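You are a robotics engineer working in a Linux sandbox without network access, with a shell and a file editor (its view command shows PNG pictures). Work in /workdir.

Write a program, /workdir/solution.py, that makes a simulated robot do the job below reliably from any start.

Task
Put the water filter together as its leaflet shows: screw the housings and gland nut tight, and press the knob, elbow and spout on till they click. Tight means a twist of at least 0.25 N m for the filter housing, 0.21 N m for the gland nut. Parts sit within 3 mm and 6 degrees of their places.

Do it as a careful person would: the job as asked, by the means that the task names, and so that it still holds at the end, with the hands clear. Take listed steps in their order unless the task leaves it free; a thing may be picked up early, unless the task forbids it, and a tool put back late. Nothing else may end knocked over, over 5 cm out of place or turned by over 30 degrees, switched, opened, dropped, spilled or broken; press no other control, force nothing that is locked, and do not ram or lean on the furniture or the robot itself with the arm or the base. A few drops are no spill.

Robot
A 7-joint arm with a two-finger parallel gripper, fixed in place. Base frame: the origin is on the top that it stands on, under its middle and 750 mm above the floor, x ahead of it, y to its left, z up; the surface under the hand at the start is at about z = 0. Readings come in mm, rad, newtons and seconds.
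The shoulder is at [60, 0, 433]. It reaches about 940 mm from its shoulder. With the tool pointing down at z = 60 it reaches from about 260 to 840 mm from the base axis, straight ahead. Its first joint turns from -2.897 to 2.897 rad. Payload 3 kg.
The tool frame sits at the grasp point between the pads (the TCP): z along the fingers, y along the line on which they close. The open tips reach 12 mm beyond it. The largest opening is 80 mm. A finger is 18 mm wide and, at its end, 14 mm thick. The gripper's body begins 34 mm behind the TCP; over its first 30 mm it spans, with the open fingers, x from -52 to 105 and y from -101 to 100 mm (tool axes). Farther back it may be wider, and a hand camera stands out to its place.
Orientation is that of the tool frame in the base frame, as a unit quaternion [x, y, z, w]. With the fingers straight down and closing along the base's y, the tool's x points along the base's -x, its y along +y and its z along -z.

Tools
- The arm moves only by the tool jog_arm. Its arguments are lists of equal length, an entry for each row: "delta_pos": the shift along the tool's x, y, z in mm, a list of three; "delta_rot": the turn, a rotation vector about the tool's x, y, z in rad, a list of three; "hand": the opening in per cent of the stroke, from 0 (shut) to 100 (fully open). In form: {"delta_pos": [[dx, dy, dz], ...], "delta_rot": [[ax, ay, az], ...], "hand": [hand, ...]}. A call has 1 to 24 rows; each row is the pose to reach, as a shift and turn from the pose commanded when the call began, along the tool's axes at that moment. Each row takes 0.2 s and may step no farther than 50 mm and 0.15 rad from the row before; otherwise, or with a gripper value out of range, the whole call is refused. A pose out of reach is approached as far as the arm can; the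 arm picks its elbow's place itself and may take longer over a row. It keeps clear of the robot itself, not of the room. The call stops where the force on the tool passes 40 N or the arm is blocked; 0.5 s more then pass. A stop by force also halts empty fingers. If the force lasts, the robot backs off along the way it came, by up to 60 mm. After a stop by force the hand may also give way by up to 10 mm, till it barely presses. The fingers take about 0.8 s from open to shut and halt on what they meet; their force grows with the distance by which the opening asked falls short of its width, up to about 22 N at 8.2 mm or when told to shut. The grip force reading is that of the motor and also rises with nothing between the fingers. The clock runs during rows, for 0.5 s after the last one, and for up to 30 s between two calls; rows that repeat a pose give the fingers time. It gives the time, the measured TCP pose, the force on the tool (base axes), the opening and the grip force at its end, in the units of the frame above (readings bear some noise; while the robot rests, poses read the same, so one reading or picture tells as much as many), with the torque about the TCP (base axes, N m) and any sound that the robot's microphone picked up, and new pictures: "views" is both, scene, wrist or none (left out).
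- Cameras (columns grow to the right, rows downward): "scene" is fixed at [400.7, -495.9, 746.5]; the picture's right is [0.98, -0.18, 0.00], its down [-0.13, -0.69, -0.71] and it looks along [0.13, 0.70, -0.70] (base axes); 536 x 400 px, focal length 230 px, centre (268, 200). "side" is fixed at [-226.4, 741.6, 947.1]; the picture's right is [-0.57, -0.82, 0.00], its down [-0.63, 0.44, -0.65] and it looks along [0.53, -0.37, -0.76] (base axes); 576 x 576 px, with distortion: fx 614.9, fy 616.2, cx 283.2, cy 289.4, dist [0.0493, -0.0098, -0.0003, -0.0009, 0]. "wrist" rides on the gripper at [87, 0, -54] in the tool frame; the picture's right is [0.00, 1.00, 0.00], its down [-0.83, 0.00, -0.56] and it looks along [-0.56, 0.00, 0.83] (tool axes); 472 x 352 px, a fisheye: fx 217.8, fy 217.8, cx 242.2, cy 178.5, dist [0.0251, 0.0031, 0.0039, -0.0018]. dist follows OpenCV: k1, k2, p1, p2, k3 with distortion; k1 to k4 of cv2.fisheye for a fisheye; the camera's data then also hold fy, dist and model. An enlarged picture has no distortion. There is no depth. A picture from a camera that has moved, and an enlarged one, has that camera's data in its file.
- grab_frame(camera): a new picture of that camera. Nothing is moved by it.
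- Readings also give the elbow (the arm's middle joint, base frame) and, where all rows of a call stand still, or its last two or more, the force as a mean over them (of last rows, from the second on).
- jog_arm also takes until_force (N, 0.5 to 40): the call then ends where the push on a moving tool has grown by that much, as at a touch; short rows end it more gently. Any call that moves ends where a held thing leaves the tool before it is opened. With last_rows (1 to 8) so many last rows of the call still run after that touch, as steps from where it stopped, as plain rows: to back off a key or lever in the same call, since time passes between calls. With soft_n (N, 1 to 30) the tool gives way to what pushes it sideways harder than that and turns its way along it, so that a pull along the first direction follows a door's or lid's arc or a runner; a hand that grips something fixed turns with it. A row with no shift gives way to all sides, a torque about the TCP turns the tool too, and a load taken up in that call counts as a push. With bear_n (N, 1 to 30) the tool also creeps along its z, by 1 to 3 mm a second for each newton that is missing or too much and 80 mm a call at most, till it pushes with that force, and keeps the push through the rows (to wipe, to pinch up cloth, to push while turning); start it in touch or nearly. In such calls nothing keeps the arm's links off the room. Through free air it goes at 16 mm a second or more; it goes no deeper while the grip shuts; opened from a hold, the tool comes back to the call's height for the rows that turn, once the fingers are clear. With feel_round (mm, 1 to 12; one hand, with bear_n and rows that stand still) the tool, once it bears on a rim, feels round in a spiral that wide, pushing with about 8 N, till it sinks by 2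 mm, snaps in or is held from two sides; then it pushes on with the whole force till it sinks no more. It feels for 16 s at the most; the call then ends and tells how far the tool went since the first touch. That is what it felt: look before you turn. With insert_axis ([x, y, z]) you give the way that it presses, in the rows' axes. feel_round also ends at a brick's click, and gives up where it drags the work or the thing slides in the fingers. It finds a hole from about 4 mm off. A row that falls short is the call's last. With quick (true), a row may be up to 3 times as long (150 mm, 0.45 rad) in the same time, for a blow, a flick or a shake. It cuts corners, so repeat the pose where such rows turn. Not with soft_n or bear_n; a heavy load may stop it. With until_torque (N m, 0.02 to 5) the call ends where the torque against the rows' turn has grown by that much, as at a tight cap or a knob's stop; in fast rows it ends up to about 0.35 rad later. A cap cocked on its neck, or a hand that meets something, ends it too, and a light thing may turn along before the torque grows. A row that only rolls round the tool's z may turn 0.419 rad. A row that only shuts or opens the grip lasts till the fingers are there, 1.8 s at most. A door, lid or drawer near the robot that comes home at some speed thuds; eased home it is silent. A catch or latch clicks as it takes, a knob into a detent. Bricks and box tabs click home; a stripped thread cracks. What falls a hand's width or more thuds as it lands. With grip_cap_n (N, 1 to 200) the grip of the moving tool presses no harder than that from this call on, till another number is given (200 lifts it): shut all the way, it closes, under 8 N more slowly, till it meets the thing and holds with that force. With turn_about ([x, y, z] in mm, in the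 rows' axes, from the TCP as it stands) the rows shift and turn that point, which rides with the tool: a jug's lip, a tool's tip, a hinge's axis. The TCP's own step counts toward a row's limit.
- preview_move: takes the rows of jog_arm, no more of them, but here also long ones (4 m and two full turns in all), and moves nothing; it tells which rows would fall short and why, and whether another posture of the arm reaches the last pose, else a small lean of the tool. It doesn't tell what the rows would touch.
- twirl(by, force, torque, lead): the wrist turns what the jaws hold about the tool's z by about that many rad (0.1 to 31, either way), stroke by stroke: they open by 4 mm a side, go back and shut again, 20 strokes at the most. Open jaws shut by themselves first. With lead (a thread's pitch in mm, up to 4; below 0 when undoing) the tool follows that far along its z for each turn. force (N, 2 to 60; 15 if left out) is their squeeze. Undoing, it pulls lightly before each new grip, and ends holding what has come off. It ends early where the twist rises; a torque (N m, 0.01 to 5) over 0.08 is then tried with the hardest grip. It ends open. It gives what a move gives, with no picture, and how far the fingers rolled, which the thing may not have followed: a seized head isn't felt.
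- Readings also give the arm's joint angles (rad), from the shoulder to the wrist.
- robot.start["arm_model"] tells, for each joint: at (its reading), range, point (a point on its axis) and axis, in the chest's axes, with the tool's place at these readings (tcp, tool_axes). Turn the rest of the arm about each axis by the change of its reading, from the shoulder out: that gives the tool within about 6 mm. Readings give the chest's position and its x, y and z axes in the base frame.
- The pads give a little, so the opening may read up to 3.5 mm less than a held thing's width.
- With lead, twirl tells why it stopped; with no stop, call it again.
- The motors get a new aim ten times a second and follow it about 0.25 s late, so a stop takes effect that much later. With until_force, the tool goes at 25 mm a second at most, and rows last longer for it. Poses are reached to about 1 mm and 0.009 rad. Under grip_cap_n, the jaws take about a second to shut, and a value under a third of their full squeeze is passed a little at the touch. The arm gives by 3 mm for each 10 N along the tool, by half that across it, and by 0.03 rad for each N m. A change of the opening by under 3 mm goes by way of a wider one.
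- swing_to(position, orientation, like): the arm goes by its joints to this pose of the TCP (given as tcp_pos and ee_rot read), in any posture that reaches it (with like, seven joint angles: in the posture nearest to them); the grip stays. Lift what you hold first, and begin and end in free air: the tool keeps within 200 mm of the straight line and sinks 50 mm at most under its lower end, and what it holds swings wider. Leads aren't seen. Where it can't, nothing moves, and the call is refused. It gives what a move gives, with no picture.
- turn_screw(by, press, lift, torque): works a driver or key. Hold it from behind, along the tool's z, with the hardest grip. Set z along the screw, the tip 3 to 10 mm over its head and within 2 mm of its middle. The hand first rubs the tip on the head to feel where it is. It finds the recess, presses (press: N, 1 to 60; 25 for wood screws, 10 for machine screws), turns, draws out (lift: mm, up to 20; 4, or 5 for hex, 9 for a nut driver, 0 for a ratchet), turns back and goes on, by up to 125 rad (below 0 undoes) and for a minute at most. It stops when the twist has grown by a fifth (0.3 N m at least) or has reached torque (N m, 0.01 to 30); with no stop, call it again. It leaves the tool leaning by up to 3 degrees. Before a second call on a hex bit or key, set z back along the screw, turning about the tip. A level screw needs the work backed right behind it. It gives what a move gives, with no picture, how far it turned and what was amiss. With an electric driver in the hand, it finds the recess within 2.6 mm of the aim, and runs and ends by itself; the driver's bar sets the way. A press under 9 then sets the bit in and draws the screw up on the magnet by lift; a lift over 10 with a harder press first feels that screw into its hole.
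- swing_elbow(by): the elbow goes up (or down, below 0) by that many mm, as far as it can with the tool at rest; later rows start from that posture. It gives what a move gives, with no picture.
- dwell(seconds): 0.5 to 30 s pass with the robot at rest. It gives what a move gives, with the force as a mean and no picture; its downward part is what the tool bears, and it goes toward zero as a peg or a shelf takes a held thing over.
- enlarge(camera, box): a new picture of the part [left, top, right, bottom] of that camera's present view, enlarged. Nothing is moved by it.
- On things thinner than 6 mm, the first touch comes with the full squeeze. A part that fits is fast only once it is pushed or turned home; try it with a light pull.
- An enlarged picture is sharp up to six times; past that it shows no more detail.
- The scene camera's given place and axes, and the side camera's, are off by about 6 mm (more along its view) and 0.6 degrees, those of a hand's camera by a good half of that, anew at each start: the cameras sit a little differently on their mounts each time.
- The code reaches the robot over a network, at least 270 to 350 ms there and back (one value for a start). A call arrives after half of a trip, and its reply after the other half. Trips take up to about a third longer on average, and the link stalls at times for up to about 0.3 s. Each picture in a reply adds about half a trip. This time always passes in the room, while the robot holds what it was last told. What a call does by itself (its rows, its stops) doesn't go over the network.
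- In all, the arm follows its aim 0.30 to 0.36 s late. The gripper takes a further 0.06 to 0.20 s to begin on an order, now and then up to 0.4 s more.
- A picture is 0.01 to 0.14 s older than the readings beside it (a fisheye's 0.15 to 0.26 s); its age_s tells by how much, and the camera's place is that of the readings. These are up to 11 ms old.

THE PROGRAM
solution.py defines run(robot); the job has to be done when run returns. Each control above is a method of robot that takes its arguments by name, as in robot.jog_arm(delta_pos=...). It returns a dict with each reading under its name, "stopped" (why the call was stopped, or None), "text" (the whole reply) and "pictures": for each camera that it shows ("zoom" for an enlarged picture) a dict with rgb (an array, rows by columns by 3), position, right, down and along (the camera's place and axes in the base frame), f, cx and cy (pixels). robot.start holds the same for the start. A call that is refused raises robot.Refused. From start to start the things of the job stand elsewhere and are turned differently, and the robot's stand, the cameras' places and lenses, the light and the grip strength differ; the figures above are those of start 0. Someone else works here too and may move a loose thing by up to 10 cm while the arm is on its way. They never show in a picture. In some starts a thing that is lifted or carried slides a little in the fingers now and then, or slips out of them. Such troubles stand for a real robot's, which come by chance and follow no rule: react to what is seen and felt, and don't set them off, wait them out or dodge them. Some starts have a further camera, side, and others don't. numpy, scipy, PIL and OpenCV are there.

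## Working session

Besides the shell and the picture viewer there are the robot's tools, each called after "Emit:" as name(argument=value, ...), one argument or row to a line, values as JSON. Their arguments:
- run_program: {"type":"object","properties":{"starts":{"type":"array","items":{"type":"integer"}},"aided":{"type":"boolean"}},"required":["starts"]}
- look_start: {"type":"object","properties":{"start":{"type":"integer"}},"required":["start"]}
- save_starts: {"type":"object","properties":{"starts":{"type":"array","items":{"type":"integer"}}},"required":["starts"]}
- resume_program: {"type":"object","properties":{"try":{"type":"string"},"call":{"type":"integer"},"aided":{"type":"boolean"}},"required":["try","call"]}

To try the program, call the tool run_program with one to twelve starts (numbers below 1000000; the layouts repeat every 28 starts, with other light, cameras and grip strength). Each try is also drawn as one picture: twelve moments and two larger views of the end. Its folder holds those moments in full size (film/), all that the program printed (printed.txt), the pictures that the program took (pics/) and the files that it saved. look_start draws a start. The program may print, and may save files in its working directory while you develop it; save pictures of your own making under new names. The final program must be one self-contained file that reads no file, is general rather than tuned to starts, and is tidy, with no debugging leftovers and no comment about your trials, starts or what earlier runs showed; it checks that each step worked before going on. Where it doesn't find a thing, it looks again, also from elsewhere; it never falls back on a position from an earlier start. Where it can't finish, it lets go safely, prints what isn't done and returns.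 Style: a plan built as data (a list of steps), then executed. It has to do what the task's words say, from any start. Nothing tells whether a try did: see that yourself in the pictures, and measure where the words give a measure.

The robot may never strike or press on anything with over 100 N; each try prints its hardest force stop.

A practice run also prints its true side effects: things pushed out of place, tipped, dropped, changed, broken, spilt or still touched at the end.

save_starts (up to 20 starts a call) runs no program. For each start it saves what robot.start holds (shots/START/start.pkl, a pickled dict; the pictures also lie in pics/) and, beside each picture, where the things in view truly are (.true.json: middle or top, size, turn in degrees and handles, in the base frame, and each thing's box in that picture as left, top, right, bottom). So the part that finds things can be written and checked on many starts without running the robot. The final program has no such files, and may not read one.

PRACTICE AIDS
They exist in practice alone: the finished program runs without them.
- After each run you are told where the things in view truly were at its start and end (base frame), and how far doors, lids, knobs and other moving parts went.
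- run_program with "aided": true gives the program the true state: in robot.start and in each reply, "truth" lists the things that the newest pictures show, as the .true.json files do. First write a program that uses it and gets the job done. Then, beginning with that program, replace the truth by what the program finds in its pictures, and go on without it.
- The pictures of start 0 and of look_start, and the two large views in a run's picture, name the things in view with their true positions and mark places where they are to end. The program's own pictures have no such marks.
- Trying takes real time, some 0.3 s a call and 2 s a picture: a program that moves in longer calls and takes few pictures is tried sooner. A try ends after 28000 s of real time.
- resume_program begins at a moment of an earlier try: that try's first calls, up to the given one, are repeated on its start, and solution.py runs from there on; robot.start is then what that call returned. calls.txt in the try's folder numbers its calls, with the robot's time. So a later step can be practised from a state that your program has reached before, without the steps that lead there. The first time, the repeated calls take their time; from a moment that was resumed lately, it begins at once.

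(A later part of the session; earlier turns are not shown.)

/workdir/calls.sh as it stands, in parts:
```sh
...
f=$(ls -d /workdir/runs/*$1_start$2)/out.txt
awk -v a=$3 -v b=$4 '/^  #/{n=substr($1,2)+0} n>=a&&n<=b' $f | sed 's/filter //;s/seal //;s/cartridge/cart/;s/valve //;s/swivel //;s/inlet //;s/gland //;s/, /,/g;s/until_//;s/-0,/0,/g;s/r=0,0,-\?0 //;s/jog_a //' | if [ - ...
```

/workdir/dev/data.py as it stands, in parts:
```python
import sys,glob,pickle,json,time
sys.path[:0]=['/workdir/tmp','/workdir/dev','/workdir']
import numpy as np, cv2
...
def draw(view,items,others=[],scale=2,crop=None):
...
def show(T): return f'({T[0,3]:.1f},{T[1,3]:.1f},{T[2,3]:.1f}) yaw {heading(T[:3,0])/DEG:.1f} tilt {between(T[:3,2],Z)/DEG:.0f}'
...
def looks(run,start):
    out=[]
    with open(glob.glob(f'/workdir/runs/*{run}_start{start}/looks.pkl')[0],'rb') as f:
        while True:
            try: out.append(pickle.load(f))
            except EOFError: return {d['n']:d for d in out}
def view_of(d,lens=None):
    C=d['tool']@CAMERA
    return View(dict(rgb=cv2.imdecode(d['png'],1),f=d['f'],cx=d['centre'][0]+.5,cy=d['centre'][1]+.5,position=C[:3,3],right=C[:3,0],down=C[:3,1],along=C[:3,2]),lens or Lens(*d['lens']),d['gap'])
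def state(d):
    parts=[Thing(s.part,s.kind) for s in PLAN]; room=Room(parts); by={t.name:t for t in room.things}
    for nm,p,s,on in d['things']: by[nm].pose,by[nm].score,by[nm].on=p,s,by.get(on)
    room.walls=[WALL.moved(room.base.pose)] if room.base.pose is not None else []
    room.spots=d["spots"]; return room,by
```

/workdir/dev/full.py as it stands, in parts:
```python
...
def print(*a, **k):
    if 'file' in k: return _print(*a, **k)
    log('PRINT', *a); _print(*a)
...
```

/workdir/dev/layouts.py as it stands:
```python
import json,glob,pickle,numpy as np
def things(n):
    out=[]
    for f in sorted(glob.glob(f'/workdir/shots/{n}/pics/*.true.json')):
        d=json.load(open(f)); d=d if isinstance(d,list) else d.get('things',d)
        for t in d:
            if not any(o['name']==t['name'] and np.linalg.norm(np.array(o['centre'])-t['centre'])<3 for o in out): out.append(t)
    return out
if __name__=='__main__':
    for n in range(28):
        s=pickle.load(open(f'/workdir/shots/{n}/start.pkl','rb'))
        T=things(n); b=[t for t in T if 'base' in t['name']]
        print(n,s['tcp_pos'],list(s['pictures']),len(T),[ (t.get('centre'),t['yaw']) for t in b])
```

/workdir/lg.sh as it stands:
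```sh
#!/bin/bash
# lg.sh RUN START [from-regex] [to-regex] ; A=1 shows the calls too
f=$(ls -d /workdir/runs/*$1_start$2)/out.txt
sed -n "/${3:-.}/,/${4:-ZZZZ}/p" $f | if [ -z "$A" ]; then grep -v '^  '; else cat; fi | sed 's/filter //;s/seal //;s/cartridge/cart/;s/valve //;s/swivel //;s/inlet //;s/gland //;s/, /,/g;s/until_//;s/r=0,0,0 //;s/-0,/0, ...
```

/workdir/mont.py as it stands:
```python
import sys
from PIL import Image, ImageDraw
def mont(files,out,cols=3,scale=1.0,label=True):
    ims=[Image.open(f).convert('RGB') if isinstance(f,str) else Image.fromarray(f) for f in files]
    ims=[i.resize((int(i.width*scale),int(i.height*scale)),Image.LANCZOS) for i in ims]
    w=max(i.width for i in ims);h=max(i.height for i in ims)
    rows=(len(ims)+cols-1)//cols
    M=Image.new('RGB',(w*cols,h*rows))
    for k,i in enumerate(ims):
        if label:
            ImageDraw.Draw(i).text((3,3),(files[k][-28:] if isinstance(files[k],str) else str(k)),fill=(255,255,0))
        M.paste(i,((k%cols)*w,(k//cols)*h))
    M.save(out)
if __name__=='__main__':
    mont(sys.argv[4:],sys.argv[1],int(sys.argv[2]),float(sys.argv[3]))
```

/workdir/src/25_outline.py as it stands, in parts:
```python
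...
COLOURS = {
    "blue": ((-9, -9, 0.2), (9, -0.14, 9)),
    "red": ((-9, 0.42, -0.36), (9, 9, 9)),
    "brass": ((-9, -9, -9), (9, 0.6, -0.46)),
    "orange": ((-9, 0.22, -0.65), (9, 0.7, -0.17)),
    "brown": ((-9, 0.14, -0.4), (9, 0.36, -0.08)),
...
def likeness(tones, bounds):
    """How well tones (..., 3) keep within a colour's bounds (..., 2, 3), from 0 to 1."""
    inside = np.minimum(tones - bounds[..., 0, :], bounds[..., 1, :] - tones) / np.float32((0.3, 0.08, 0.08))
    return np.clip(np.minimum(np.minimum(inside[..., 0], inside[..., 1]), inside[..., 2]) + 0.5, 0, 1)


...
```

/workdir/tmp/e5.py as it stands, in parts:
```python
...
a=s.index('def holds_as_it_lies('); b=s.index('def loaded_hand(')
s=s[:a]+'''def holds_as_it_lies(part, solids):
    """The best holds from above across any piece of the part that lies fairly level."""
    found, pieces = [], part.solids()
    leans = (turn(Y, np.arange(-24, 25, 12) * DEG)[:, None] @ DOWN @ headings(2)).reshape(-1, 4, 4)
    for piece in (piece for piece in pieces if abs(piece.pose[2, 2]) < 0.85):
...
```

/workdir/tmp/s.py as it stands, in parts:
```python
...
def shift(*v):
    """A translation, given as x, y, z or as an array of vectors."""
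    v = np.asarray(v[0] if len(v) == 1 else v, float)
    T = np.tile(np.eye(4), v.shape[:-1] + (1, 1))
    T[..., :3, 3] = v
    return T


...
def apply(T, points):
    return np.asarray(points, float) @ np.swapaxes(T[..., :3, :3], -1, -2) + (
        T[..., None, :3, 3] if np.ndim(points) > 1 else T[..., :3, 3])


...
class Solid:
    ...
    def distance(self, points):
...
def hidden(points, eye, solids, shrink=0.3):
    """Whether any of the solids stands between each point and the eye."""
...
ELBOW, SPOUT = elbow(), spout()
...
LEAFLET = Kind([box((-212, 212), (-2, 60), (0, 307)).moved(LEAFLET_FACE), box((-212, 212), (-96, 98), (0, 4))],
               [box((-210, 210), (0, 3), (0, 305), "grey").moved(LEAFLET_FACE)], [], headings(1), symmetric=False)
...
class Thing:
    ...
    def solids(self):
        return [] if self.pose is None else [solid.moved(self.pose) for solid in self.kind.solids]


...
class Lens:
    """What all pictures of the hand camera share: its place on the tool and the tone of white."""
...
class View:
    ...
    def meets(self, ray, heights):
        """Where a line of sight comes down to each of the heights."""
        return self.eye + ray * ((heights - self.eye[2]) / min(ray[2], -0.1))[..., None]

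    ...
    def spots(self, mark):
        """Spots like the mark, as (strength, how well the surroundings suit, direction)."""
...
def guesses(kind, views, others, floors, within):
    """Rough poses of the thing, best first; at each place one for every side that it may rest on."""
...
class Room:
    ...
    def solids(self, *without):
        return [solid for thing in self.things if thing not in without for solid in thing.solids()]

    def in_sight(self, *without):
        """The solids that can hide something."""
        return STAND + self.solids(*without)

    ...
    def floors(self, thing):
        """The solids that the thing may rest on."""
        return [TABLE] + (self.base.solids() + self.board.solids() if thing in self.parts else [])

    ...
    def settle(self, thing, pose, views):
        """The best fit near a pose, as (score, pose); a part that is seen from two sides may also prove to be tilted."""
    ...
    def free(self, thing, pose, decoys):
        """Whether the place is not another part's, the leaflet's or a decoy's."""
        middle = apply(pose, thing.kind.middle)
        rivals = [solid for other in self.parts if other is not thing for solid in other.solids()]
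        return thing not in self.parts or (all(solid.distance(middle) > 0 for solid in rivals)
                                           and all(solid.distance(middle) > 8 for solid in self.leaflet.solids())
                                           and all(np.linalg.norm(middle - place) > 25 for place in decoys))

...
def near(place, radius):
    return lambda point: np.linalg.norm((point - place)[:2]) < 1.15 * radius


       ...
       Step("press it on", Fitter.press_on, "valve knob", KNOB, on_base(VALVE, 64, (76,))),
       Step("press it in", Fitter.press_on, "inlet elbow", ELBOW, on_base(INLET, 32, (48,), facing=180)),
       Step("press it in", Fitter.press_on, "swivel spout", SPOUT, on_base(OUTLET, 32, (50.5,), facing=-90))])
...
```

View /workdir/tmp/a.png

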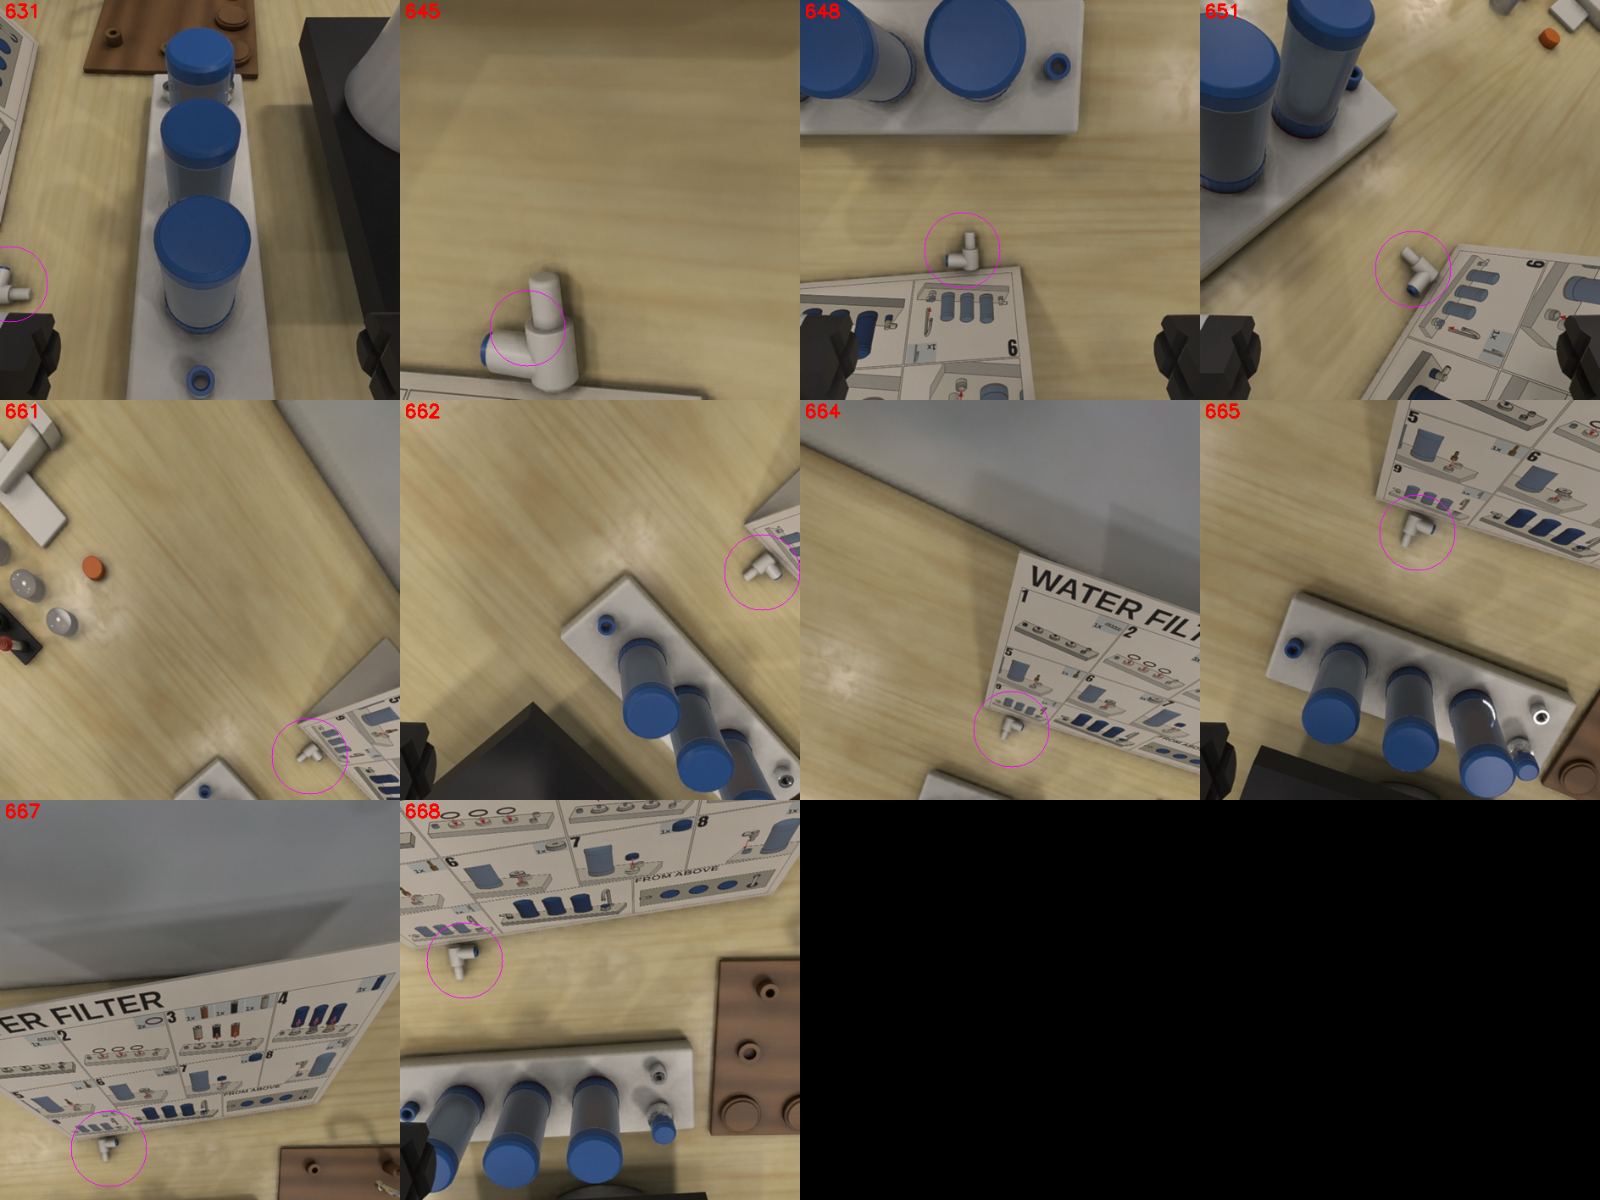

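```bash
cd /workdir && cat src/30_parts.py
```

```text
# ---------------------------------------------------------------- the kit and the room

@dataclass
class Mark:
    """A round spot of colour that a thing shows, the points at which it may be centred, and what is around it."""
    colour: str
    radius: float
    points: list
    around: str = "wood"


@dataclass
class Hold:
    """A way to hold a part: the tool's pose in the part's frame, the width held, and how awkward it is."""
    tool: np.ndarray
    width: float
    cost: float
    spare: float = 13.0   # by how much the fingers open wider than the part

    @property
    def opening(self):
        return self.width + self.spare


@dataclass(eq=False)
class Kind:
    """A kind of thing, with its foot at the origin and z up, as it sits when it is on."""
    solids: list          # the room that it takes up
    shape: list           # its edges and colours
    marks: list
    rests: np.ndarray     # how it can rest on a level surface
    holds: list = ()
    symmetric: bool = True

    def __post_init__(self):
        self.outline = Outline(self.shape)
        self.balls = np.concatenate([fill(solid) for solid in self.solids])
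        centres, radii = self.balls[:, :3], self.balls[:, 3:]
        self.middle = ((centres - radii).min(0) + (centres + radii).max(0)) / 2
        self.size = (np.linalg.norm(centres - self.middle, axis=-1) + radii[:, 0]).max()
        self.spins, self.end_for_end = headings(36 if self.symmetric else 1), about(self.middle, turn(X, math.pi))
        self.holds = sorted((hold for hold in self.holds if self.clears_palm(hold)), key=lambda hold: hold.cost)

    def loaded(self, riders):
        """The same with other things on it, given as (kind, pose)."""
        return replace(self, shape=self.shape + [solid.moved(pose) for kind, pose in riders for solid in kind.shape])

    def grounded(self, poses):
        """The poses, raised or lowered so that the thing just touches the table."""
        lowest = (apply(poses, self.balls[:, :3])[..., 2] - self.balls[:, 3]).min(-1)
        return up(-lowest, poses)

    def clears_palm(self, hold):
        return clearance(apply(hold.tool[None], HAND_BALLS[:, :3]), HAND_BALLS[:, 3], self.solids)[0] > 1


def holds(width, height, leans, cost=0.0, out=0.0, yaws=(0,), frame=np.eye(4), spare=Hold.spare):
    """Holds that close square to the z axis of a frame of the part, and lean to either side of it (degrees).
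    The TCP is `out` from the axis on the side of the lean, so that the tips clear the table under a lying part."""
    return [Hold(frame @ shift(0, 0, height) @ turn(Z, yaw * DEG) @ shift(side * out, 0, 0) @ turn(Y, side * lean * DEG) @ DOWN,
                 width, cost + lean / 10, spare)
            for lean in leans for side in ((1, -1) if lean else (1,)) for yaw in yaws]


def from_below(width, length):
    """Holds on a short part that stands on its head, with which it can be laid on its side."""
    return holds(width, 15, (0, 30, 45, 60), 4, 3, frame=shift(0, 0, length) @ turn(X, math.pi))


def fill(solid):
    """Spheres (x, y, z, radius) that roughly fill a solid."""
    radius, _, half = solid.half
    r = min(radius, half, 9.0)
    count = 1 if radius - r < 0.5 else 12
    ring = [((radius - r) * math.cos(a), (radius - r) * math.sin(a)) for a in np.arange(count) * math.tau / count]
    centres = [(x, y, z) for x, y in ring for z in np.linspace(r - half, half - r, int((half - r) / r + 1.9))]
    return np.column_stack([apply(solid.pose, centres), np.full(len(centres), r)])


def on_axis(*heights):
    return np.outer(heights, Z)


def headings(count):
    return turn(Z, np.arange(count) * math.tau / count)


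def lying(height, sides=(1,)):
    """Poses on the side, with the axis at that height, in all headings."""
    return np.concatenate([headings(20) @ shift(0, 0, height) @ turn(X, side * math.pi / 2) for side in sides])


def standing_or_lying(radius):
    return np.concatenate([headings(1), lying(radius)])


def cartridge(colour):
    return Kind([post(0, 85, 17.7)],
                [post(81, 85, 17.7, "grey"), post(4, 81, 16.8, colour), post(0, 4, 17.7), disc(85, 5.3)],
                [Mark("grey", 17, on_axis(85, 70)), Mark(colour, 16, on_axis(25, 43))], standing_or_lying(17.7),
                holds(33.6, 68, (0, 15, 30)) + holds(33.6, 68, (45, 60), 4) + holds(33.6, 43, (90,), 4))


def spout():
    arc = [(32.4 * (1 - math.cos(a)), 0, 115.85 + 32.4 * math.sin(a)) for a in np.linspace(0, math.pi, 13)]
    line = [(0, 0, 0), *arc, (64.8, 0, 87)]
    coarse = [line[0], *arc[::3], line[-1]]
    return Kind([rod(a, b, 5.5) for a, b in zip(coarse, coarse[1:])],
                [rod(a, b, 5, "chrome" if min(a[2], b[2]) > 120 else None, a is line[0]) for a, b in zip(line, line[1:])],
                [Mark("chrome", 6, arc[::3])], lying(5, (-1, 1)),
                holds(10, 125, (0, 15, 30), yaws=(0, 180), frame=shift(1.5, 0, 0)) + holds(10, 75, (50, 65), 6, 10.3, (90, 270)), symmetric=False)


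def elbow():
    solids = [post(16.5, 40, 8, "grey"), post(0, 16.5, 5, "grey"), rod((0, 0, 30.5), (22.6, 0, 30.5), 7.5, "grey"),
              rod((22.6, 0, 30.5), (25, 0, 30.5), 5.9, "blue")]
    over_all, level = shift(8.5, 0, 0), turn(Y, math.pi / 2)
    upright = holds(16, 33, (0, 15, 25, 35), yaws=(0, 180), frame=shift(2, 0, 0))
    slanting = holds(33, 32.3, (35, 45, 55), 4, 7.3, (90, 270), over_all)
    flat = [hold for width, height, frame in ((33, 30.5, over_all), (40, 0, shift(0, 0, 20) @ level))
            for leans, out, cost in (((90,), 5.2, 0), ((90,), 8.2, 4), ((65, 115), 7.2, 3))
            for hold in holds(width, height, leans, cost, out, (90, 270), frame)]
    return Kind(solids, solids, [Mark("grey", 10, [(3, 0, 28)])], lying(8, (-1, 1)), upright + slanting + flat, symmetric=False)


RING = Kind([post(0, 4, 27.5)], [post(0, 4, 27.5, "red"), disc(4, 22.5)], [Mark("red", 27, on_axis(4))], headings(1),
            holds(55, 10.7, (0,)) + holds(55, 11.3, (15,), 1) + holds(55, 12.5, (30,), 1) + holds(55, 12.6, (0,), 5))
HOUSING = Kind([post(0, 116, 27.6), post(116, 120, 24)],
               [post(105, 115.6, 27.3, "blue"), disc(120, 23.5, "blue"), post(19, 105, 26.4), post(0, 19, 27.6, "blue")],
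               [Mark("blue", 27, on_axis(120, 105, 90, 75, 60, 45, 30, 15))], standing_or_lying(27.6),
               holds(54.6, 104, (0, 15)) + holds(54.6, 106, (30,), 1, 3) + holds(54.6, 106, (45, 60), 4, 3) + holds(52.8, 60, (90,), 4))
SPINDLE = Kind([post(0, 18, 7), post(18, 44, 3.5)], [post(0, 18, 7, "brass"), post(18, 44, 3.5, "brass")],
               [Mark("brass", 7, on_axis(10, 18))], standing_or_lying(7),
               holds(7, 37, (0, 16, 30)) + holds(7, 38, (45, 60), 4, 8.5) + holds(14, 12, (90,), 4, 6.5))
NUT = Kind([post(0, 14, 15.5)],
           [disc(14, 15.3, "chrome"), post(0, 14, 15.3), disc(14, 4), disc(0, 15.3, "chrome", facing=-1), disc(0, 11, facing=-1)],
           [Mark("chrome", 15, on_axis(13))], standing_or_lying(15.5),
           holds(30.6, 15, (0, 12, 20, 30)) + holds(30.6, 15, (42,), 2) + holds(30.6, 15, (50, 60), 4) + holds(30.6, 10, (50,), 6)
           + holds(30.6, 12, (45, 60), 6, 3) + holds(30.6, 7, (90,), 4, 1.5) + from_below(30.6, 14))
KNOB = Kind([post(0, 19, 14)], [post(0, 15.5, 14, "blue"), disc(19, 11.2, "blue"), disc(0, 3.6, facing=-1)],
            [Mark("blue", 14, on_axis(12))], standing_or_lying(14),
            holds(28, 15.5, (0, 16, 30)) + holds(28, 12, (45, 60), 4, 3) + holds(28, 9, (90,), 4, 3) + from_below(28, 19))
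ELBOW, SPOUT = elbow(), spout()

# The short parts look much the same either way up, but for these circles.
FACES = {NUT: replace(NUT, shape=[disc(14, 4), disc(11.5, 4, facing=-1), disc(0, 11, facing=-1)]),
         KNOB: replace(KNOB, shape=[disc(19, 11.2), disc(0, 3.6, facing=-1)])}

BASE_TOP = 32.0
BOSSES = [(-100.0, 0.0), (-18.0, 0.0), (64.0, 0.0)]
INLET, VALVE, OUTLET = (-162.0, 0.0), (140.0, -26.0), (140.0, 30.0)
BASE_SOLIDS = ([post(48.5, 64, 5.3, "blue", at) for at in BOSSES]
               + [post(32, 48, 9.75, "blue", INLET), box((-185, 185), (-55, 55), (0, BASE_TOP), "grey", 4),
                  post(32, 50.5, 10.7, "grey", VALVE), post(32, 50.5, 9.6, "grey", OUTLET)]
               + [post(32, 48.5, 22, "grey", at) for at in BOSSES])
BASE_SHAPE = ([post(48.5, 62, 5.3, "blue", at) for at in BOSSES] + BASE_SOLIDS[3:7] + [post(32, 47, 22, "grey", at) for at in BOSSES]
              + [disc(48, 5.3, at=INLET)])
BASE_RIM = np.array([(u, v, 16) for u in np.linspace(-185, 185, 25) for v in np.linspace(-55, 55, 8)])
BASE = Kind(BASE_SOLIDS, BASE_SHAPE, [Mark("blue", 5.3, [(*at, 56) for at in BOSSES[:2]], "grey")], headings(72), symmetric=False)

RING_STANDS, ELBOW_HOLDER, SPOUT_HOLDER = [(-80, -82), (0, -82), (80, -82)], (-60, 83), (75, 83)
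BOARD_SOLIDS = [box((-115, 115), (-117.5, 117.5), (0, 10), "brown", 1), post(10, 26, 11, "brown", ELBOW_HOLDER),
                post(10, 18, 13.9, "brown", (-74, 3.5)), post(10, 44, 13, "brown", SPOUT_HOLDER)]
BOARD = Kind(BOARD_SOLIDS + [post(10, top, radius, at=at) for at in RING_STANDS for top, radius in ((18, 27), (21, 21.5))],
             BOARD_SOLIDS + [disc(26, 5.3, at=ELBOW_HOLDER)],
             [Mark("red", 27, [(*at, 22) for at in RING_STANDS[:2]])], headings(72), symmetric=False)
BOARD_SPOTS = [(x, y, 10) for x in (-15, 25, 65) for y in (-15, 15)]
PEDESTALS = [(*at, 21) for at in RING_STANDS]      # on which the hand can lean far over a small part
HOLDERS = {RING: [shift(*at, 18) for at in RING_STANDS], SPOUT: [shift(*SPOUT_HOLDER, 10) @ turn(Z, math.pi)]}
FULL_BOARD = BOARD.loaded([(RING, pose) for pose in HOLDERS[RING]])

LEAFLET_FACE = shift(0, -96, 0) @ turn(X, -30 * DEG)
LEAFLET = Kind([box((-212, 212), (-2, 60), (0, 307)).moved(LEAFLET_FACE), box((-212, 212), (-96, 98), (0, 4))],
               [box((-210, 210), (0, 3), (0, 305), "grey").moved(LEAFLET_FACE)], [], headings(1), symmetric=False)
TABLE = box((-2000, 2000), (-2000, 2000), (-100, 0))
WALL = box((-2000, 2000), (420, 600), (0, 2000))


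@dataclass(eq=False)
class Thing:
    name: str
    kind: Kind
    pose: np.ndarray = None
    score: float = 0.0    # how well the last pictures bore the pose out
    on: "Thing" = None    # what it has been put on, and moves with

    @property
    def middle(self):
        return apply(self.pose, self.kind.middle)

    def solids(self):
        return [] if self.pose is None else [solid.moved(self.pose) for solid in self.kind.solids]
```

```bash
cd /workdir && cat > tmp/t51.py <<'E'
import sys; sys.path[:0]=['/workdir/dev']
from data import *
L=looks('047',42); P=np.array([437,137,8.])
room,by=state(L[651]); el=by['inlet elbow']
for pair in ((648,651),(662,665),(665,668)):
    lens=Lens(*L[651]['lens']); V=[view_of(L[n],lens) for n in pair]; m=ELBOW.marks[0]
    for v in V:
        for s,w,ray in v.spots(m):
            p=v.meets(ray,np.array(8.))
            if np.linalg.norm(p-P)<60: print(pair,'spot',round(s,2),round(w,2),p.round(), hidden(v.meets(ray,np.array(18.)),v.eye,room.in_sight(el),-2.0))
    G=guesses(ELBOW,V,room.in_sight(el),room.floors(el),near(P,200))
    for g in G[:6]: 
        s,p=room.settle(el,g,V); print('  guess',show(g),room.free(el,g,()),round(s,2),show(p),room.free(el,p,()))
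    # truth
    best=max((room.settle(el,shift(P-apply(r,(8.5,0,20)))@r,V) for r in ELBOW.rests[::1]),key=lambda a:a[0]); print(' best',best[0],show(best[1]),room.free(el,best[1],()),[s.distance(apply(best[1],ELBOW.middle)) for s in room.leaflet.solids()])
v=view_of(L[648]); im=draw(v,[(LEAFLET,room.leaflet.pose),(ELBOW,best[1])],scale=1)
sm=likeness(v.tones,np.float32(COLOURS['grey']))
cv2.imwrite('/workdir/tmp/a.png',np.hstack([im[...,::-1],np.uint8(sm*255)[...,None].repeat(3,-1)]))
E
python3 tmp/t51.py; grep -n "COLOURS" -A14 src/25_outline.py | head -60
```

```text
(648, 651) spot 0.37 1.0 [438. 145.   8.] False
(648, 651) spot 0.37 1.0 [466. 186.   8.] False
(648, 651) spot 0.38 1.0 [441. 144.   8.] False
  guess (470.2,155.3,8.0) yaw -72.0 tilt 90 False 0.59 (474.1,152.2,8.0) yaw -76.7 tilt 90 False
  guess (474.5,158.9,8.0) yaw 18.0 tilt 90 False 0.63 (473.7,158.5,8.0) yaw 11.3 tilt 90 False
  guess (484.5,83.9,8.0) yaw -18.0 tilt 90 False 0.42 (472.8,93.2,7.8) yaw -1.8 tilt 80 False
  guess (470.7,57.4,8.0) yaw 0.0 tilt 90 False 0.49 (471.4,58.3,8.0) yaw -0.7 tilt 90 False
  guess (316.4,182.9,8.0) yaw 72.0 tilt 90 True 0.1 (316.3,189.8,8.0) yaw 57.2 tilt 90 True
  guess (312.1,29.8,40.0) yaw -108.0 tilt 90 True 0.18 (312.5,29.4,40.0) yaw -103.4 tilt 90 True
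 best 0.6963702659164269 (418.4,145.1,8.0) yaw -89.7 tilt 90 True [np.float64(20.571502920315545), np.float64(21.452179281120543)]
(662, 665) spot 0.38 1.0 [464. 190.   8.] True
(662, 665) spot 0.4 1.0 [440. 145.   8.] False
(662, 665) spot 0.29 0.9 [472. 114.   8.] True
(662, 665) spot 0.38 1.0 [465. 188.   8.] True
(662, 665) spot 0.27 0.93 [449. 125.   8.] False
(662, 665) spot 0.39 1.0 [430. 145.   8.] False
(662, 665) spot 0.15 1.0 [405. 117.   8.] False
  guess (446.3,113.7,8.0) yaw 180.0 tilt 90 True 0.38 (448.2,113.9,8.0) yaw -176.9 tilt 90 True
  guess (455.4,148.2,8.0) yaw -90.0 tilt 90 True 0.31 (455.2,149.7,8.0) yaw -84.2 tilt 90 True
  guess (480.0,125.5,8.0) yaw 90.0 tilt 90 False 0.44 (481.3,130.8,8.0) yaw 88.4 tilt 90 False
  guess (361.8,286.4,8.0) yaw 180.0 tilt 90 True 0.09 (365.9,285.1,8.0) yaw 174.6 tilt 90 True
  guess (419.1,146.1,8.0) yaw 162.0 tilt 90 True 0.11 (420.5,142.2,8.0) yaw 156.2 tilt 90 True
  guess (328.7,246.1,8.0) yaw 36.0 tilt 90 True 0.08 (326.1,245.7,8.0) yaw 31.1 tilt 90 True
 best 0.6670675193946736 (417.0,145.3,8.0) yaw -88.4 tilt 90 True [np.float64(21.73094733913172), np.float64(22.66053478640438)]
(665, 668) spot 0.38 1.0 [465. 188.   8.] True
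(665, 668) spot 0.27 0.93 [449. 125.   8.] False
(665, 668) spot 0.39 1.0 [430. 145.   8.] False
(665, 668) spot 0.15 1.0 [405. 117.   8.] False
(665, 668) spot 0.27 0.9 [465. 189.   8.] True
(665, 668) spot 0.41 1.0 [439. 145.   8.] False
  guess (468.2,153.8,8.0) yaw -72.0 tilt 90 True 0.49 (472.4,152.7,3.4) yaw -79.1 tilt 71 False
  guess (455.4,148.2,8.0) yaw -90.0 tilt 90 True 0.32 (453.3,150.0,8.0) yaw -76.8 tilt 90 True
  guess (449.0,153.5,8.0) yaw 0.0 tilt 90 False 0.44 (448.4,153.8,8.0) yaw -0.9 tilt 90 False
  guess (398.8,92.8,8.0) yaw 162.0 tilt 90 True 0.05 (398.9,94.5,8.0) yaw 161.7 tilt 90 True
  guess (423.4,-9.0,8.0) yaw -162.0 tilt 90 True 0.05 (425.4,-11.0,8.0) yaw -162.5 tilt 90 True
 best 0.636510309376018 (417.1,146.1,7.1) yaw -88.5 tilt 83 True [np.float64(21.89411231135546), np.float64(22.75669278146021)]
6:COLOURS = {
7-    "blue": ((-9, -9, 0.2), (9, -0.14, 9)),
8-    "red": ((-9, 0.42, -0.36), (9, 9, 9)),
9-    "brass": ((-9, -9, -9), (9, 0.6, -0.46)),
10-    "orange": ((-9, 0.22, -0.65), (9, 0.7, -0.17)),
11-    "brown": ((-9, 0.14, -0.4), (9, 0.36, -0.08)),
12-    "wood": ((-9, 0, -0.5), (9, 0.36, -0.11)),
13-    "grey": ((-9, -0.12, -0.13), (9, 0.1, 0.14)),
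14-    "chrome": ((-9, -0.5, -0.13), (9, 0.1, 0.6)),
15-    "pale": ((-0.85, -0.1, -0.19), (9, 0.12, 0.1)),
16-    "black": ((-9, -0.12, -0.2), (-0.9, 0.14, 0.12)),
17-    None: ((9, 9, 9), (9, 9, 9)),
18-}
19-TABLE_TONE = (0, 0.07, -0.24)
20-
--
30:    (low, high), (other_low, other_high) = COLOURS[colour], COLOURS[other]
31-    return colour is None or (np.maximum(low, other_low) < np.minimum(high, other_high)).all()
32-
33-
34-def edge_samples(solid):
35-    """Rows of (point, direction, normals of the two faces, signed radius of a rounded edge), in the solid's frame."""
36-    def spread(half, pitch):
37-        count = int(np.clip(2 * half / pitch, 1, 24))
38-        return ((np.arange(count) + 0.5) / count * 2 - 1) * half
39-
40-    if not solid.round:
41-        axes, half = np.eye(3), solid.half - solid.bevel
42-        return [(axes[i] * t + half * (a * axes[i - 1] + b * axes[i - 2]), axes[i], a * axes[i - 1], b * axes[i - 2], radius)
43-                for i in range(3) for a in (-1, 1) for b in (-1, 1) for t in spread(half[i], 16)
44-                for radius in {-solid.bevel, solid.bevel}]
--
57:                 0.45 * np.median(solid.half), solid.half[2] > 0.1, COLOURS[solid.colour], solid.colour is not None)
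58-                for solid in solids for point, *vectors, radius in edge_samples(solid)]
59-        (self.points, self.directions, self.first, self.second, self.flank,
60-         self.inset, self.thick, self.bounds, self.coloured) = (np.array(column) for column in zip(*rows))
61-
62-    def seen_from(self, eye):
63-        """For eyes (..., 3): the samples, the outward normals square to the line of sight,
64-        which samples face the eye, and which of them border on the background."""
65-        sight = eye[..., None, :] - self.points
66-        across = sight - (sight * self.directions).sum(-1, keepdims=True) * self.directions
67-        near = np.minimum(np.abs(self.flank) / np.linalg.norm(across, axis=-1), 1)[..., None]
68-        aside = np.sign(self.flank)[:, None] * np.sqrt(1 - near ** 2)
69-        flank = near * unit(across) + aside * np.cross(self.directions, unit(across))
70-        points = self.points + np.abs(self.flank)[:, None] * flank
71-        normals = unit(np.cross(self.directions, eye[..., None, :] - points))
```

```bash
cd /workdir && for s in 39 44 42; do echo == $s; grep -n "passed\|40 N\|blocked\|force on the tool" runs/047_start$s/out.txt | grep -v TOUCH | cut -c1-260 | head -5; done; ./lg.sh 047 39 "STEP valve spindle" "STEP gland"; echo; A=1 W=170 ./lg.sh 047 12 "TEST drag valve knob" "TEST after" | sed 's/ q [-0-9.,]*//' | head -60
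```

```text
== 39
62:  #65 jog_a n=1 d=0,0,0 r=0,0,0 h=68.0 > t135 p 335.4,-38,44.3 F -0.3,-0.1,0.8 M 0.02,0.03,0.03 g 64.4 q -0.92,0.68,0.4,2.63,-2.04,0.28,-0.21 row 1: the force on the tool passed its limit at 40 N (the readings are from after the stop); the commanded pose is
== 44
608:  #531 jog_a n=3 d=0,-0,0 r=0,0,0 h=0.0 bear_n=2.5 feel_round=3 insert_axis=-0.26,-0,0.96 > t1419 p 363.7,-50.3,158.8 F 0.4,1.9,1.4 M 0.08,-0.09,0.02 g 9.4 q -0.33,0.1,0.14,2.83,0.28,0.48,0.31 row 3: the force on the tool passed its limit at 40 N (the read
== 42
274:  #234 jog_a n=17 d=-21.2,-0,36.8 r=0,0,0 h=0.0 until_force=4 > t578 p 267.6,79.5,151.3 F 0.2,0.6,0.8 M -0.12,-0.01,-0.02 g 53.7 q 0.52,0.08,-0.09,2.91,-0.21,0.67,-0.07 row 17: the force on the tool passed its limit at 40 N (the readings are from after the
STEP spindle #370 t1089 cpu 49
SRCH #376 spindle True s0.82 (80.8,-595.1,-0.0 y-0 t0.0) err [-0.2,-0.1,-0.0] tilt 0 views 2 cpu 0.5
PREP spindle at (80.8,-595.1,-0.0 y-0 t0.0) err [-0.2,-0.1,-0.0] tilt 0 cost 11 lean 16 w7 to base cpu 1
CONF #380 spindle True s1.00 moved 0.5 (81.4,-595.2,-0.0 y-160 t0.0) err [0.4,-0.2,-0.0] tilt 0
CONF #383 spindle True s1.00 moved 0.9 (80.4,-595.3,-0.0 y-160 t0.0) err [-0.6,-0.3,-0.0] tilt 0
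GRIP spindle True gap 6.2 of 7 force 23.2
PRINT spindle: the valve spindle could not be carried to its place
SIGHT #393 spindle foot moved [0. 0. 0.] turned [0. 0. 0.] err [0.2,-0.3,-0.4] tilt 0 (before err [0.2,-0.3,-0.4] tilt 0) base moved [0. 0.] goal (-14.9,-384.1,10.0 y-60 t0.0)
LOWER spindle True calls 2 d [-1.9  0.7 -0.1] err [0.3,-0.5,-0.1] tilt 0
LOCA #408 base {'widely': True} s0.68 by [ 0.  -0.1] -0.17 riders [0.0,-0.9,0.0] [-0.4,0.7,0.0] [0.1,0.2,0.0]
LOCA #414 board {'widely': True} s0.63 by [0.4 0.1] -0.08 riders 
LOCA #421 board  s0.37 by [-0. -0.] -0.40 riders 
SRCH #421 spindle True s0.84 (-17.0,-383.3,10.0 y0 t0.0) err [-0.0,-0.3,-0.0] tilt 0 views 2 cpu 0.6
PREP spindle at (-17.0,-383.3,10.0 y0 t0.0) err [-0.0,-0.3,-0.0] tilt 0 cost 13 lean 30 w7 to base cpu 1
CONF #426 spindle True s1.00 moved 0.3 (-17.0,-383.6,10.0 y-170 t0.0) err [0.0,-0.6,-0.0] tilt 0
CONF #429 spindle True s1.00 moved 0.3 (-17.1,-383.3,10.0 y-170 t0.0) err [-0.1,-0.3,-0.0] tilt 0
GRIP spindle True gap 6.4 of 7 force 23.2
LOCA #435 base  s0.31 by [-0.5  0.2] 0.22 riders [-0.7,-0.4,0.0] [-1.0,0.9,0.0] [-0.2,0.2,0.0]
SIGHT #435 spindle foot moved [0. 0. 0.] turned [0. 0. 0.] err [0.3,-0.0,0.6] tilt 0 (before err [0.3,-0.0,0.6] tilt 0) base moved [-0.5  0.2] goal (142.9,-186.6,32.0 y-106 t0.0)
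LOWER spindle True calls 2 d [ 0.6 -0.3 -0. ] err [0.5,0.2,-0.0] tilt 0
LOCA #440 base  s0.32 by [ 0.1 -0.6] -0.19 riders [-0.4,-1.3,0.0] [-0.8,0.2,0.0] [-0.2,-0.3,0.0]
CONF #440 spindle True s1.00 moved 0.5 (143.3,-186.7,32.0 y-136 t0.0) err [0.3,0.3,0.0] tilt 0
STEP nut #440 t1250 cpu 70

TEST drag knob
  #61 swing  > t117 p 511.3,-10.6,219.7 F -0.1,-0.2,0.7 M 0,0,0 g 79.9  
  #62 swing  > t118 p 479.3,52.1,187 F -0.2,-0.2,0.3 M 0,0,0.01 g 79.9  
  #63 jog_a n=1 d=0,0,0 h=80.0 > t120 p 479.5,52,187 F 0.3,0.7,0.7 M -0.04,0.02,0.01 g 79.9  
  #65 swing  > t124 p 467.2,127.7,199.9 F 0.4,-0.6,0.4 M 0.03,-0.03,-0.02 g 79.9  
  #66 swing  > t125 p 450.7,186.4,180.5 F -0.6,0.3,-0.7 M -0.04,0.02,0.02 g 79.9  
  #67 jog_a n=1 d=0,0,-0 h=80.0 > t126 p 450.7,186.1,180.6 F 0,-0.8,-0.2 M 0,-0.04,0 g 79.9  
SRCH #68 knob True s0.85 (479.7,113.7,0.0 y0 t0.0) err [-0.3,-0.3,-1.0] tilt 0 views 2 cpu 0.7
  #69 jog_a n=1 d=0,0,-0 h=0.0 > t129 p 449.7,186,180.2 F 0,0.8,0.6 M -0.04,-0.01,0 g 0.3  
  #70 swing  > t131 p 401.6,95,131.3 F 0.4,-0.1,0 M 0.03,0,-0.02 g 0.3  
  #71 swing  > t133 p 502.2,69.2,132.2 F -0.2,-0.1,0.2 M 0.02,0.01,-0.01 g 0.3  
  #72 swing  > t135 p 487,105.5,106.1 F 0.7,0.3,-0.2 M -0.02,0,0.02 g 0.3  
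  #73 jog_a n=9 d=0,0,67 r=0,0,0 h=0.0 force=5 > t138 p 487.4,106.6,38.5 F 1,0.5,1.3 M -0.02,-0.02,0.01 g 0.3  
  #74 jog_a n=12 d=0,0,11 r=0,0,0 h=0.0 force=3 > t142 p 487,106.4,31.3 F -0.1,-0.4,0.1 M 0,0,-0.03 g 0.3 row 11: TOUCH 
  #75 jog_a n=12 d=0,45,1.5 r=0,0,0 h=0.0 force=14 > t145 p 509.6,67.2,30.3 F -0.4,0.3,-0.4 M 0,-0.04,-0.01 g 0.3  
  #76 jog_a n=8 d=0,0,-75 h=0.0 > t148 p 509.6,67,105.1 F -0.7,0.4,-1.2 M 0.04,-0.05,0.01 g 0.3  
  #77 jog_a n=1 d=0,0,0 h=80.0 > t150 p 509.6,67,104.9 F 0.2,-0.1,0.4 M -0.01,0.03,-0.01 g 79.5  
DRAW #77 knob from (479.7,113.7,0.0 y0 t0.0) to (495.2,86.6,0.0 y0 t0.0) err [13.2,-22.4,0.0] tilt 0 cpu 1
  #78 swing  > t152 p 557.2,86.8,187.3 F 0.5,0.9,0.3 M 0,0,0 g 79.5  
  #79 jog_a n=1 d=0,0,0 h=80.0 > t153 p 557.2,86.6,187 F -0.3,-0.5,-0.5 M -0.01,-0.01,0.02 g 79.5  
  #81 swing  > t157 p 458.4,-16.1,194.8 F -0.5,-0.2,0 M 0,0.01,0.02 g 79.5  
  #82 swing  > t159 p 464.9,14.9,180.5 F 0,0.1,0.6 M -0.01,-0.04,-0.01 g 79.5  
  #83 jog_a n=1 d=0,0,0 h=80.0 > t160 p 464.9,14.8,180.6 F -0.5,0.3,0.4 M 0,-0.01,0.02 g 79.5  
SRCH #84 knob True s0.83 (481.2,109.5,0.0 y0 t0.0) err [-0.8,0.5,0.0] tilt 0 views 2 cpu 0.7
TEST after (481.2,109.5,0.0 y0 t0.0) err [-0.8,0.5,0.0] tilt 0
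```

```bash
cd /workdir && ./lg.sh 047 8 "TEST flip" "STEP valve spindle" | cut -c1-170
```

```text
TEST flip nut
SRCH #60 nut True s0.87 (388.0,-60.5,-0.0 y0 t0.0) err [-0.0,-0.5,-0.0] tilt 0 views 2 cpu 0.6
PREP nut at (388.0,-60.5,-0.0 y0 t0.0) err [-0.0,-0.5,-0.0] tilt 0 cost 94 lean 12 w30.6 to table cpu 4
CONF #64 nut True s1.00 moved 0.3 (387.9,-60.2,-0.0 y-20 t0.0) err [-0.1,-0.2,-0.0] tilt 0
CONF #67 nut True s1.00 moved 0.3 (388.2,-60.4,-0.0 y-20 t0.0) err [0.2,-0.4,-0.0] tilt 0
GRIP nut True gap 29.5 of 30.6 force 44.2
SIGHT #74 nut foot moved [0. 0. 0.] turned [0. 0. 0.] err [0.0,-0.2,0.1] tilt 0 (before err [0.0,-0.2,0.1] tilt 0) base moved [0. 0.] goal (219.7,-326.8,10.0 y-120 t0.0)
LOWER nut True calls 2 d [ 1.  -0.6  0.1] err [-0.3,-0.4,0.1] tilt 0
LOCA #85 board  s0.23 by [ 0.8 -1.3] 0.45 riders 
SRCH #85 nut True s0.89 (221.2,-327.0,10.0 y-120 t0.0) err [0.2,-0.0,-0.0] tilt 0 views 2 cpu 0.6
PREP nut at (221.2,-327.0,10.0 y-120 t0.0) err [0.2,-0.0,-0.0] tilt 0 cost 62 lean 50 w30.6 to table cpu 4
CONF #90 nut True s1.00 moved 0.3 (221.5,-327.1,10.0 y-100 t0.0) err [0.5,-0.1,-0.0] tilt 0
CONF #93 nut True s1.00 moved 0.2 (221.3,-327.0,10.0 y-100 t0.0) err [0.3,-0.0,-0.0] tilt 0
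GRIP nut True gap 29.6 of 30.6 force 44.3
SIGHT #100 nut foot moved [0. 0. 0.] turned [0. 0. 0.] err [0.1,-0.0,-0.6] tilt 90 (before err [0.1,-0.0,-0.6] tilt 90) base moved [0. 0.] goal (119.7,-346.1,36.5 y99 t90
LOWER nut True calls 2 d [ 0.5 -0.2  0.2] err [-0.1,-0.3,-0.4] tilt 90
LOCA #110 board  s0.46 by [-0.1  1.9] -0.57 riders 
SRCH #110 nut True s0.60 (132.6,-343.8,38.9 y16 t126.3) err [-2.2,3.1,-2.3] tilt 90 views 2 cpu 1.8
SRCH #116 nut True s0.58 (307.7,-458.0,15.5 y13 t90.0) err [174.1,-109.2,-21.5] tilt 90 views 2 cpu 2.1
SRCH #123 nut False s0.00 (307.7,-458.0,15.5 y13 t90.0) err [174.1,-109.2,-21.5] tilt 90 views 2 cpu 1.0
SRCH #123 nut False s0.00 (307.7,-458.0,15.5 y13 t90.0) err [174.1,-109.2,-21.5] tilt 90 views 2 cpu 2.2
SRCH #123 nut False s0.00 (307.7,-458.0,15.5 y13 t90.0) err [174.1,-109.2,-21.5] tilt 90 views 2 cpu 2.2
SRCH #154 nut True s0.57 (-111.7,307.0,15.5 y94 t90.0) err [-236.7,649.6,-21.5] tilt 90 views 20 cpu 1.8
SRCH #162 nut False s0.00 (-111.7,307.0,15.5 y94 t90.0) err [-236.7,649.6,-21.5] tilt 90 views 2 cpu 2.3
SRCH #162 nut True s0.59 (272.0,669.8,15.5 y-24 t90.0) err [142.8,1018.3,-21.5] tilt 90 views 20 cpu 1.6
SRCH #169 nut True s0.55 (281.8,620.0,15.7 y47 t71.5) err [145.7,967.2,-19.0] tilt 90 views 2 cpu 2.0
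SRCH #169 nut True s0.58 (274.3,736.9,15.5 y-17 t90.0) err [144.4,1085.6,-21.5] tilt 90 views 20 cpu 1.6
SRCH #176 nut True s0.54 (277.5,690.4,0.0 y0 t0.0) err [145.5,1032.4,-30.0] tilt 90 views 2 cpu 1.3
PREP nut at (132.6,-343.8,38.9 y16 t126.3) err [-2.2,3.1,-2.3] tilt 90 cost 17 lean 150 w30.6 to board cpu 1
CONF #214 nut True s1.00 moved 1.5 (133.3,-342.2,38.9 y114 t126.3) err [-1.8,4.6,-2.3] tilt 90
CONF #217 nut True s1.00 moved 1.0 (133.9,-341.4,38.9 y114 t126.3) err [-1.1,5.4,-2.3] tilt 90
GRIP nut True gap 31.9 of 30.6 force 44.1
LOCA #224 board  s0.26 by [1.5 0. ] -0.10 riders 
SIGHT #224 nut foot moved [0. 0. 0.] turned [0. 0. 0.] err [-0.6,-2.3,-4.5] tilt 41 (before err [-0.6,-2.3,-4.5] tilt 41) base moved [0. 0.] goal (221.7,-326.2,24.0 y-116
LOWER nut False calls 16 d [5.  3.5 7.2] err [-0.3,-1.7,-4.8] tilt 41
LOCA #243 board  s0.30 by [ 0.4 -0.4] -0.09 riders 
SIGHT #243 nut foot moved [0. 0. 0.] turned [0. 0. 0.] err [-1.1,-1.9,-4.8] tilt 41 (before err [-1.1,-1.9,-4.8] tilt 41) base moved [0. 0.] goal (222.0,-326.6,24.0 y-116
LOWER nut False calls 16 d [4.3 3.  7.6] err [-0.7,-1.6,-4.4] tilt 40
PRINT test the nut would not go on
SIGHT #263 nut foot moved [0. 0. 0.] turned [0. 0. 0.] err [-1.2,-1.5,-5.0] tilt 40 (before err [-1.2,-1.5,-5.0] tilt 40) base moved [0. 0.] goal (222.0,-326.6,24.0 y-120
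LOWER nut True calls 2 d [ 0.3 -1.7  3.2] err [-0.7,-2.4,-4.8] tilt 40
TEST flip knob
SRCH #278 knob True s0.85 (479.5,-252.9,0.0 y-0 t0.0) err [0.5,0.1,-1.0] tilt 0 views 2 cpu 0.7
PREP knob at (479.5,-252.9,0.0 y-0 t0.0) err [0.5,0.1,-1.0] tilt 0 NONE cpu 2
DRAW #286 knob from (479.5,-252.9,0.0 y-0 t0.0) to (457.1,-266.1,0.0 y-0 t0.0) err [5.1,2.9,-1.0] tilt 0 cpu 0
SRCH #293 knob True s0.84 (451.9,-269.1,0.0 y0 t0.0) err [-0.1,-0.1,-1.0] tilt 0 views 2 cpu 0.8
PREP knob at (451.9,-269.1,0.0 y0 t0.0) err [-0.1,-0.1,-1.0] tilt 0 NONE cpu 2
DRAW #301 knob from (451.9,-269.1,0.0 y0 t0.0) to (425.4,-284.9,0.0 y0 t0.0) err [0.4,-0.9,-1.0] tilt 0 cpu 0
SRCH #308 knob True s0.86 (425.7,-284.0,0.0 y0 t0.0) err [0.7,-0.0,-1.0] tilt 0 views 2 cpu 0.7
PREP knob at (425.7,-284.0,0.0 y0 t0.0) err [0.7,-0.0,-1.0] tilt 0 NONE cpu 2
DRAW #316 knob from (425.7,-284.0,0.0 y0 t0.0) to (452.6,-268.3,0.0 y0 t0.0) err [-2.4,-2.3,-1.0] tilt 0 cpu 0
SRCH #323 knob True s0.86 (455.2,-266.6,0.0 y0 t0.0) err [0.2,-0.6,-1.0] tilt 0 views 2 cpu 0.7
PREP knob at (455.2,-266.6,0.0 y0 t0.0) err [0.2,-0.6,-1.0] tilt 0 NONE cpu 2
DRAW #331 knob from (455.2,-266.6,0.0 y0 t0.0) to (428.0,-282.1,0.0 y0 t0.0) err [-3.0,-2.1,-1.0] tilt 0 cpu 0
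SRCH #338 knob True s0.86 (431.3,-280.0,-0.0 y0 t0.0) err [0.3,0.0,-1.0] tilt 0 views 2 cpu 0.6
PREP knob at (431.3,-280.0,-0.0 y0 t0.0) err [0.3,0.0,-1.0] tilt 0 NONE cpu 2
DRAW #345 knob from (431.3,-280.0,-0.0 y0 t0.0) to (430.4,-311.8,-0.0 y0 t0.0) err [-0.6,6.2,-1.0] tilt 0 cpu 0
SRCH #352 knob True s0.87 (431.7,-318.2,-0.0 y0 t0.0) err [0.7,-0.2,-1.0] tilt 0 views 2 cpu 0.7
PREP knob at (431.7,-318.2,-0.0 y0 t0.0) err [0.7,-0.2,-1.0] tilt 0 NONE cpu 2
DRAW #359 knob from (431.7,-318.2,-0.0 y0 t0.0) to (431.8,-287.4,-0.0 y0 t0.0) err [0.8,-4.4,-1.0] tilt 0 cpu 0
PRINT test the knob could not be gripped
STEP spindle #361 t813 cpu 88
```

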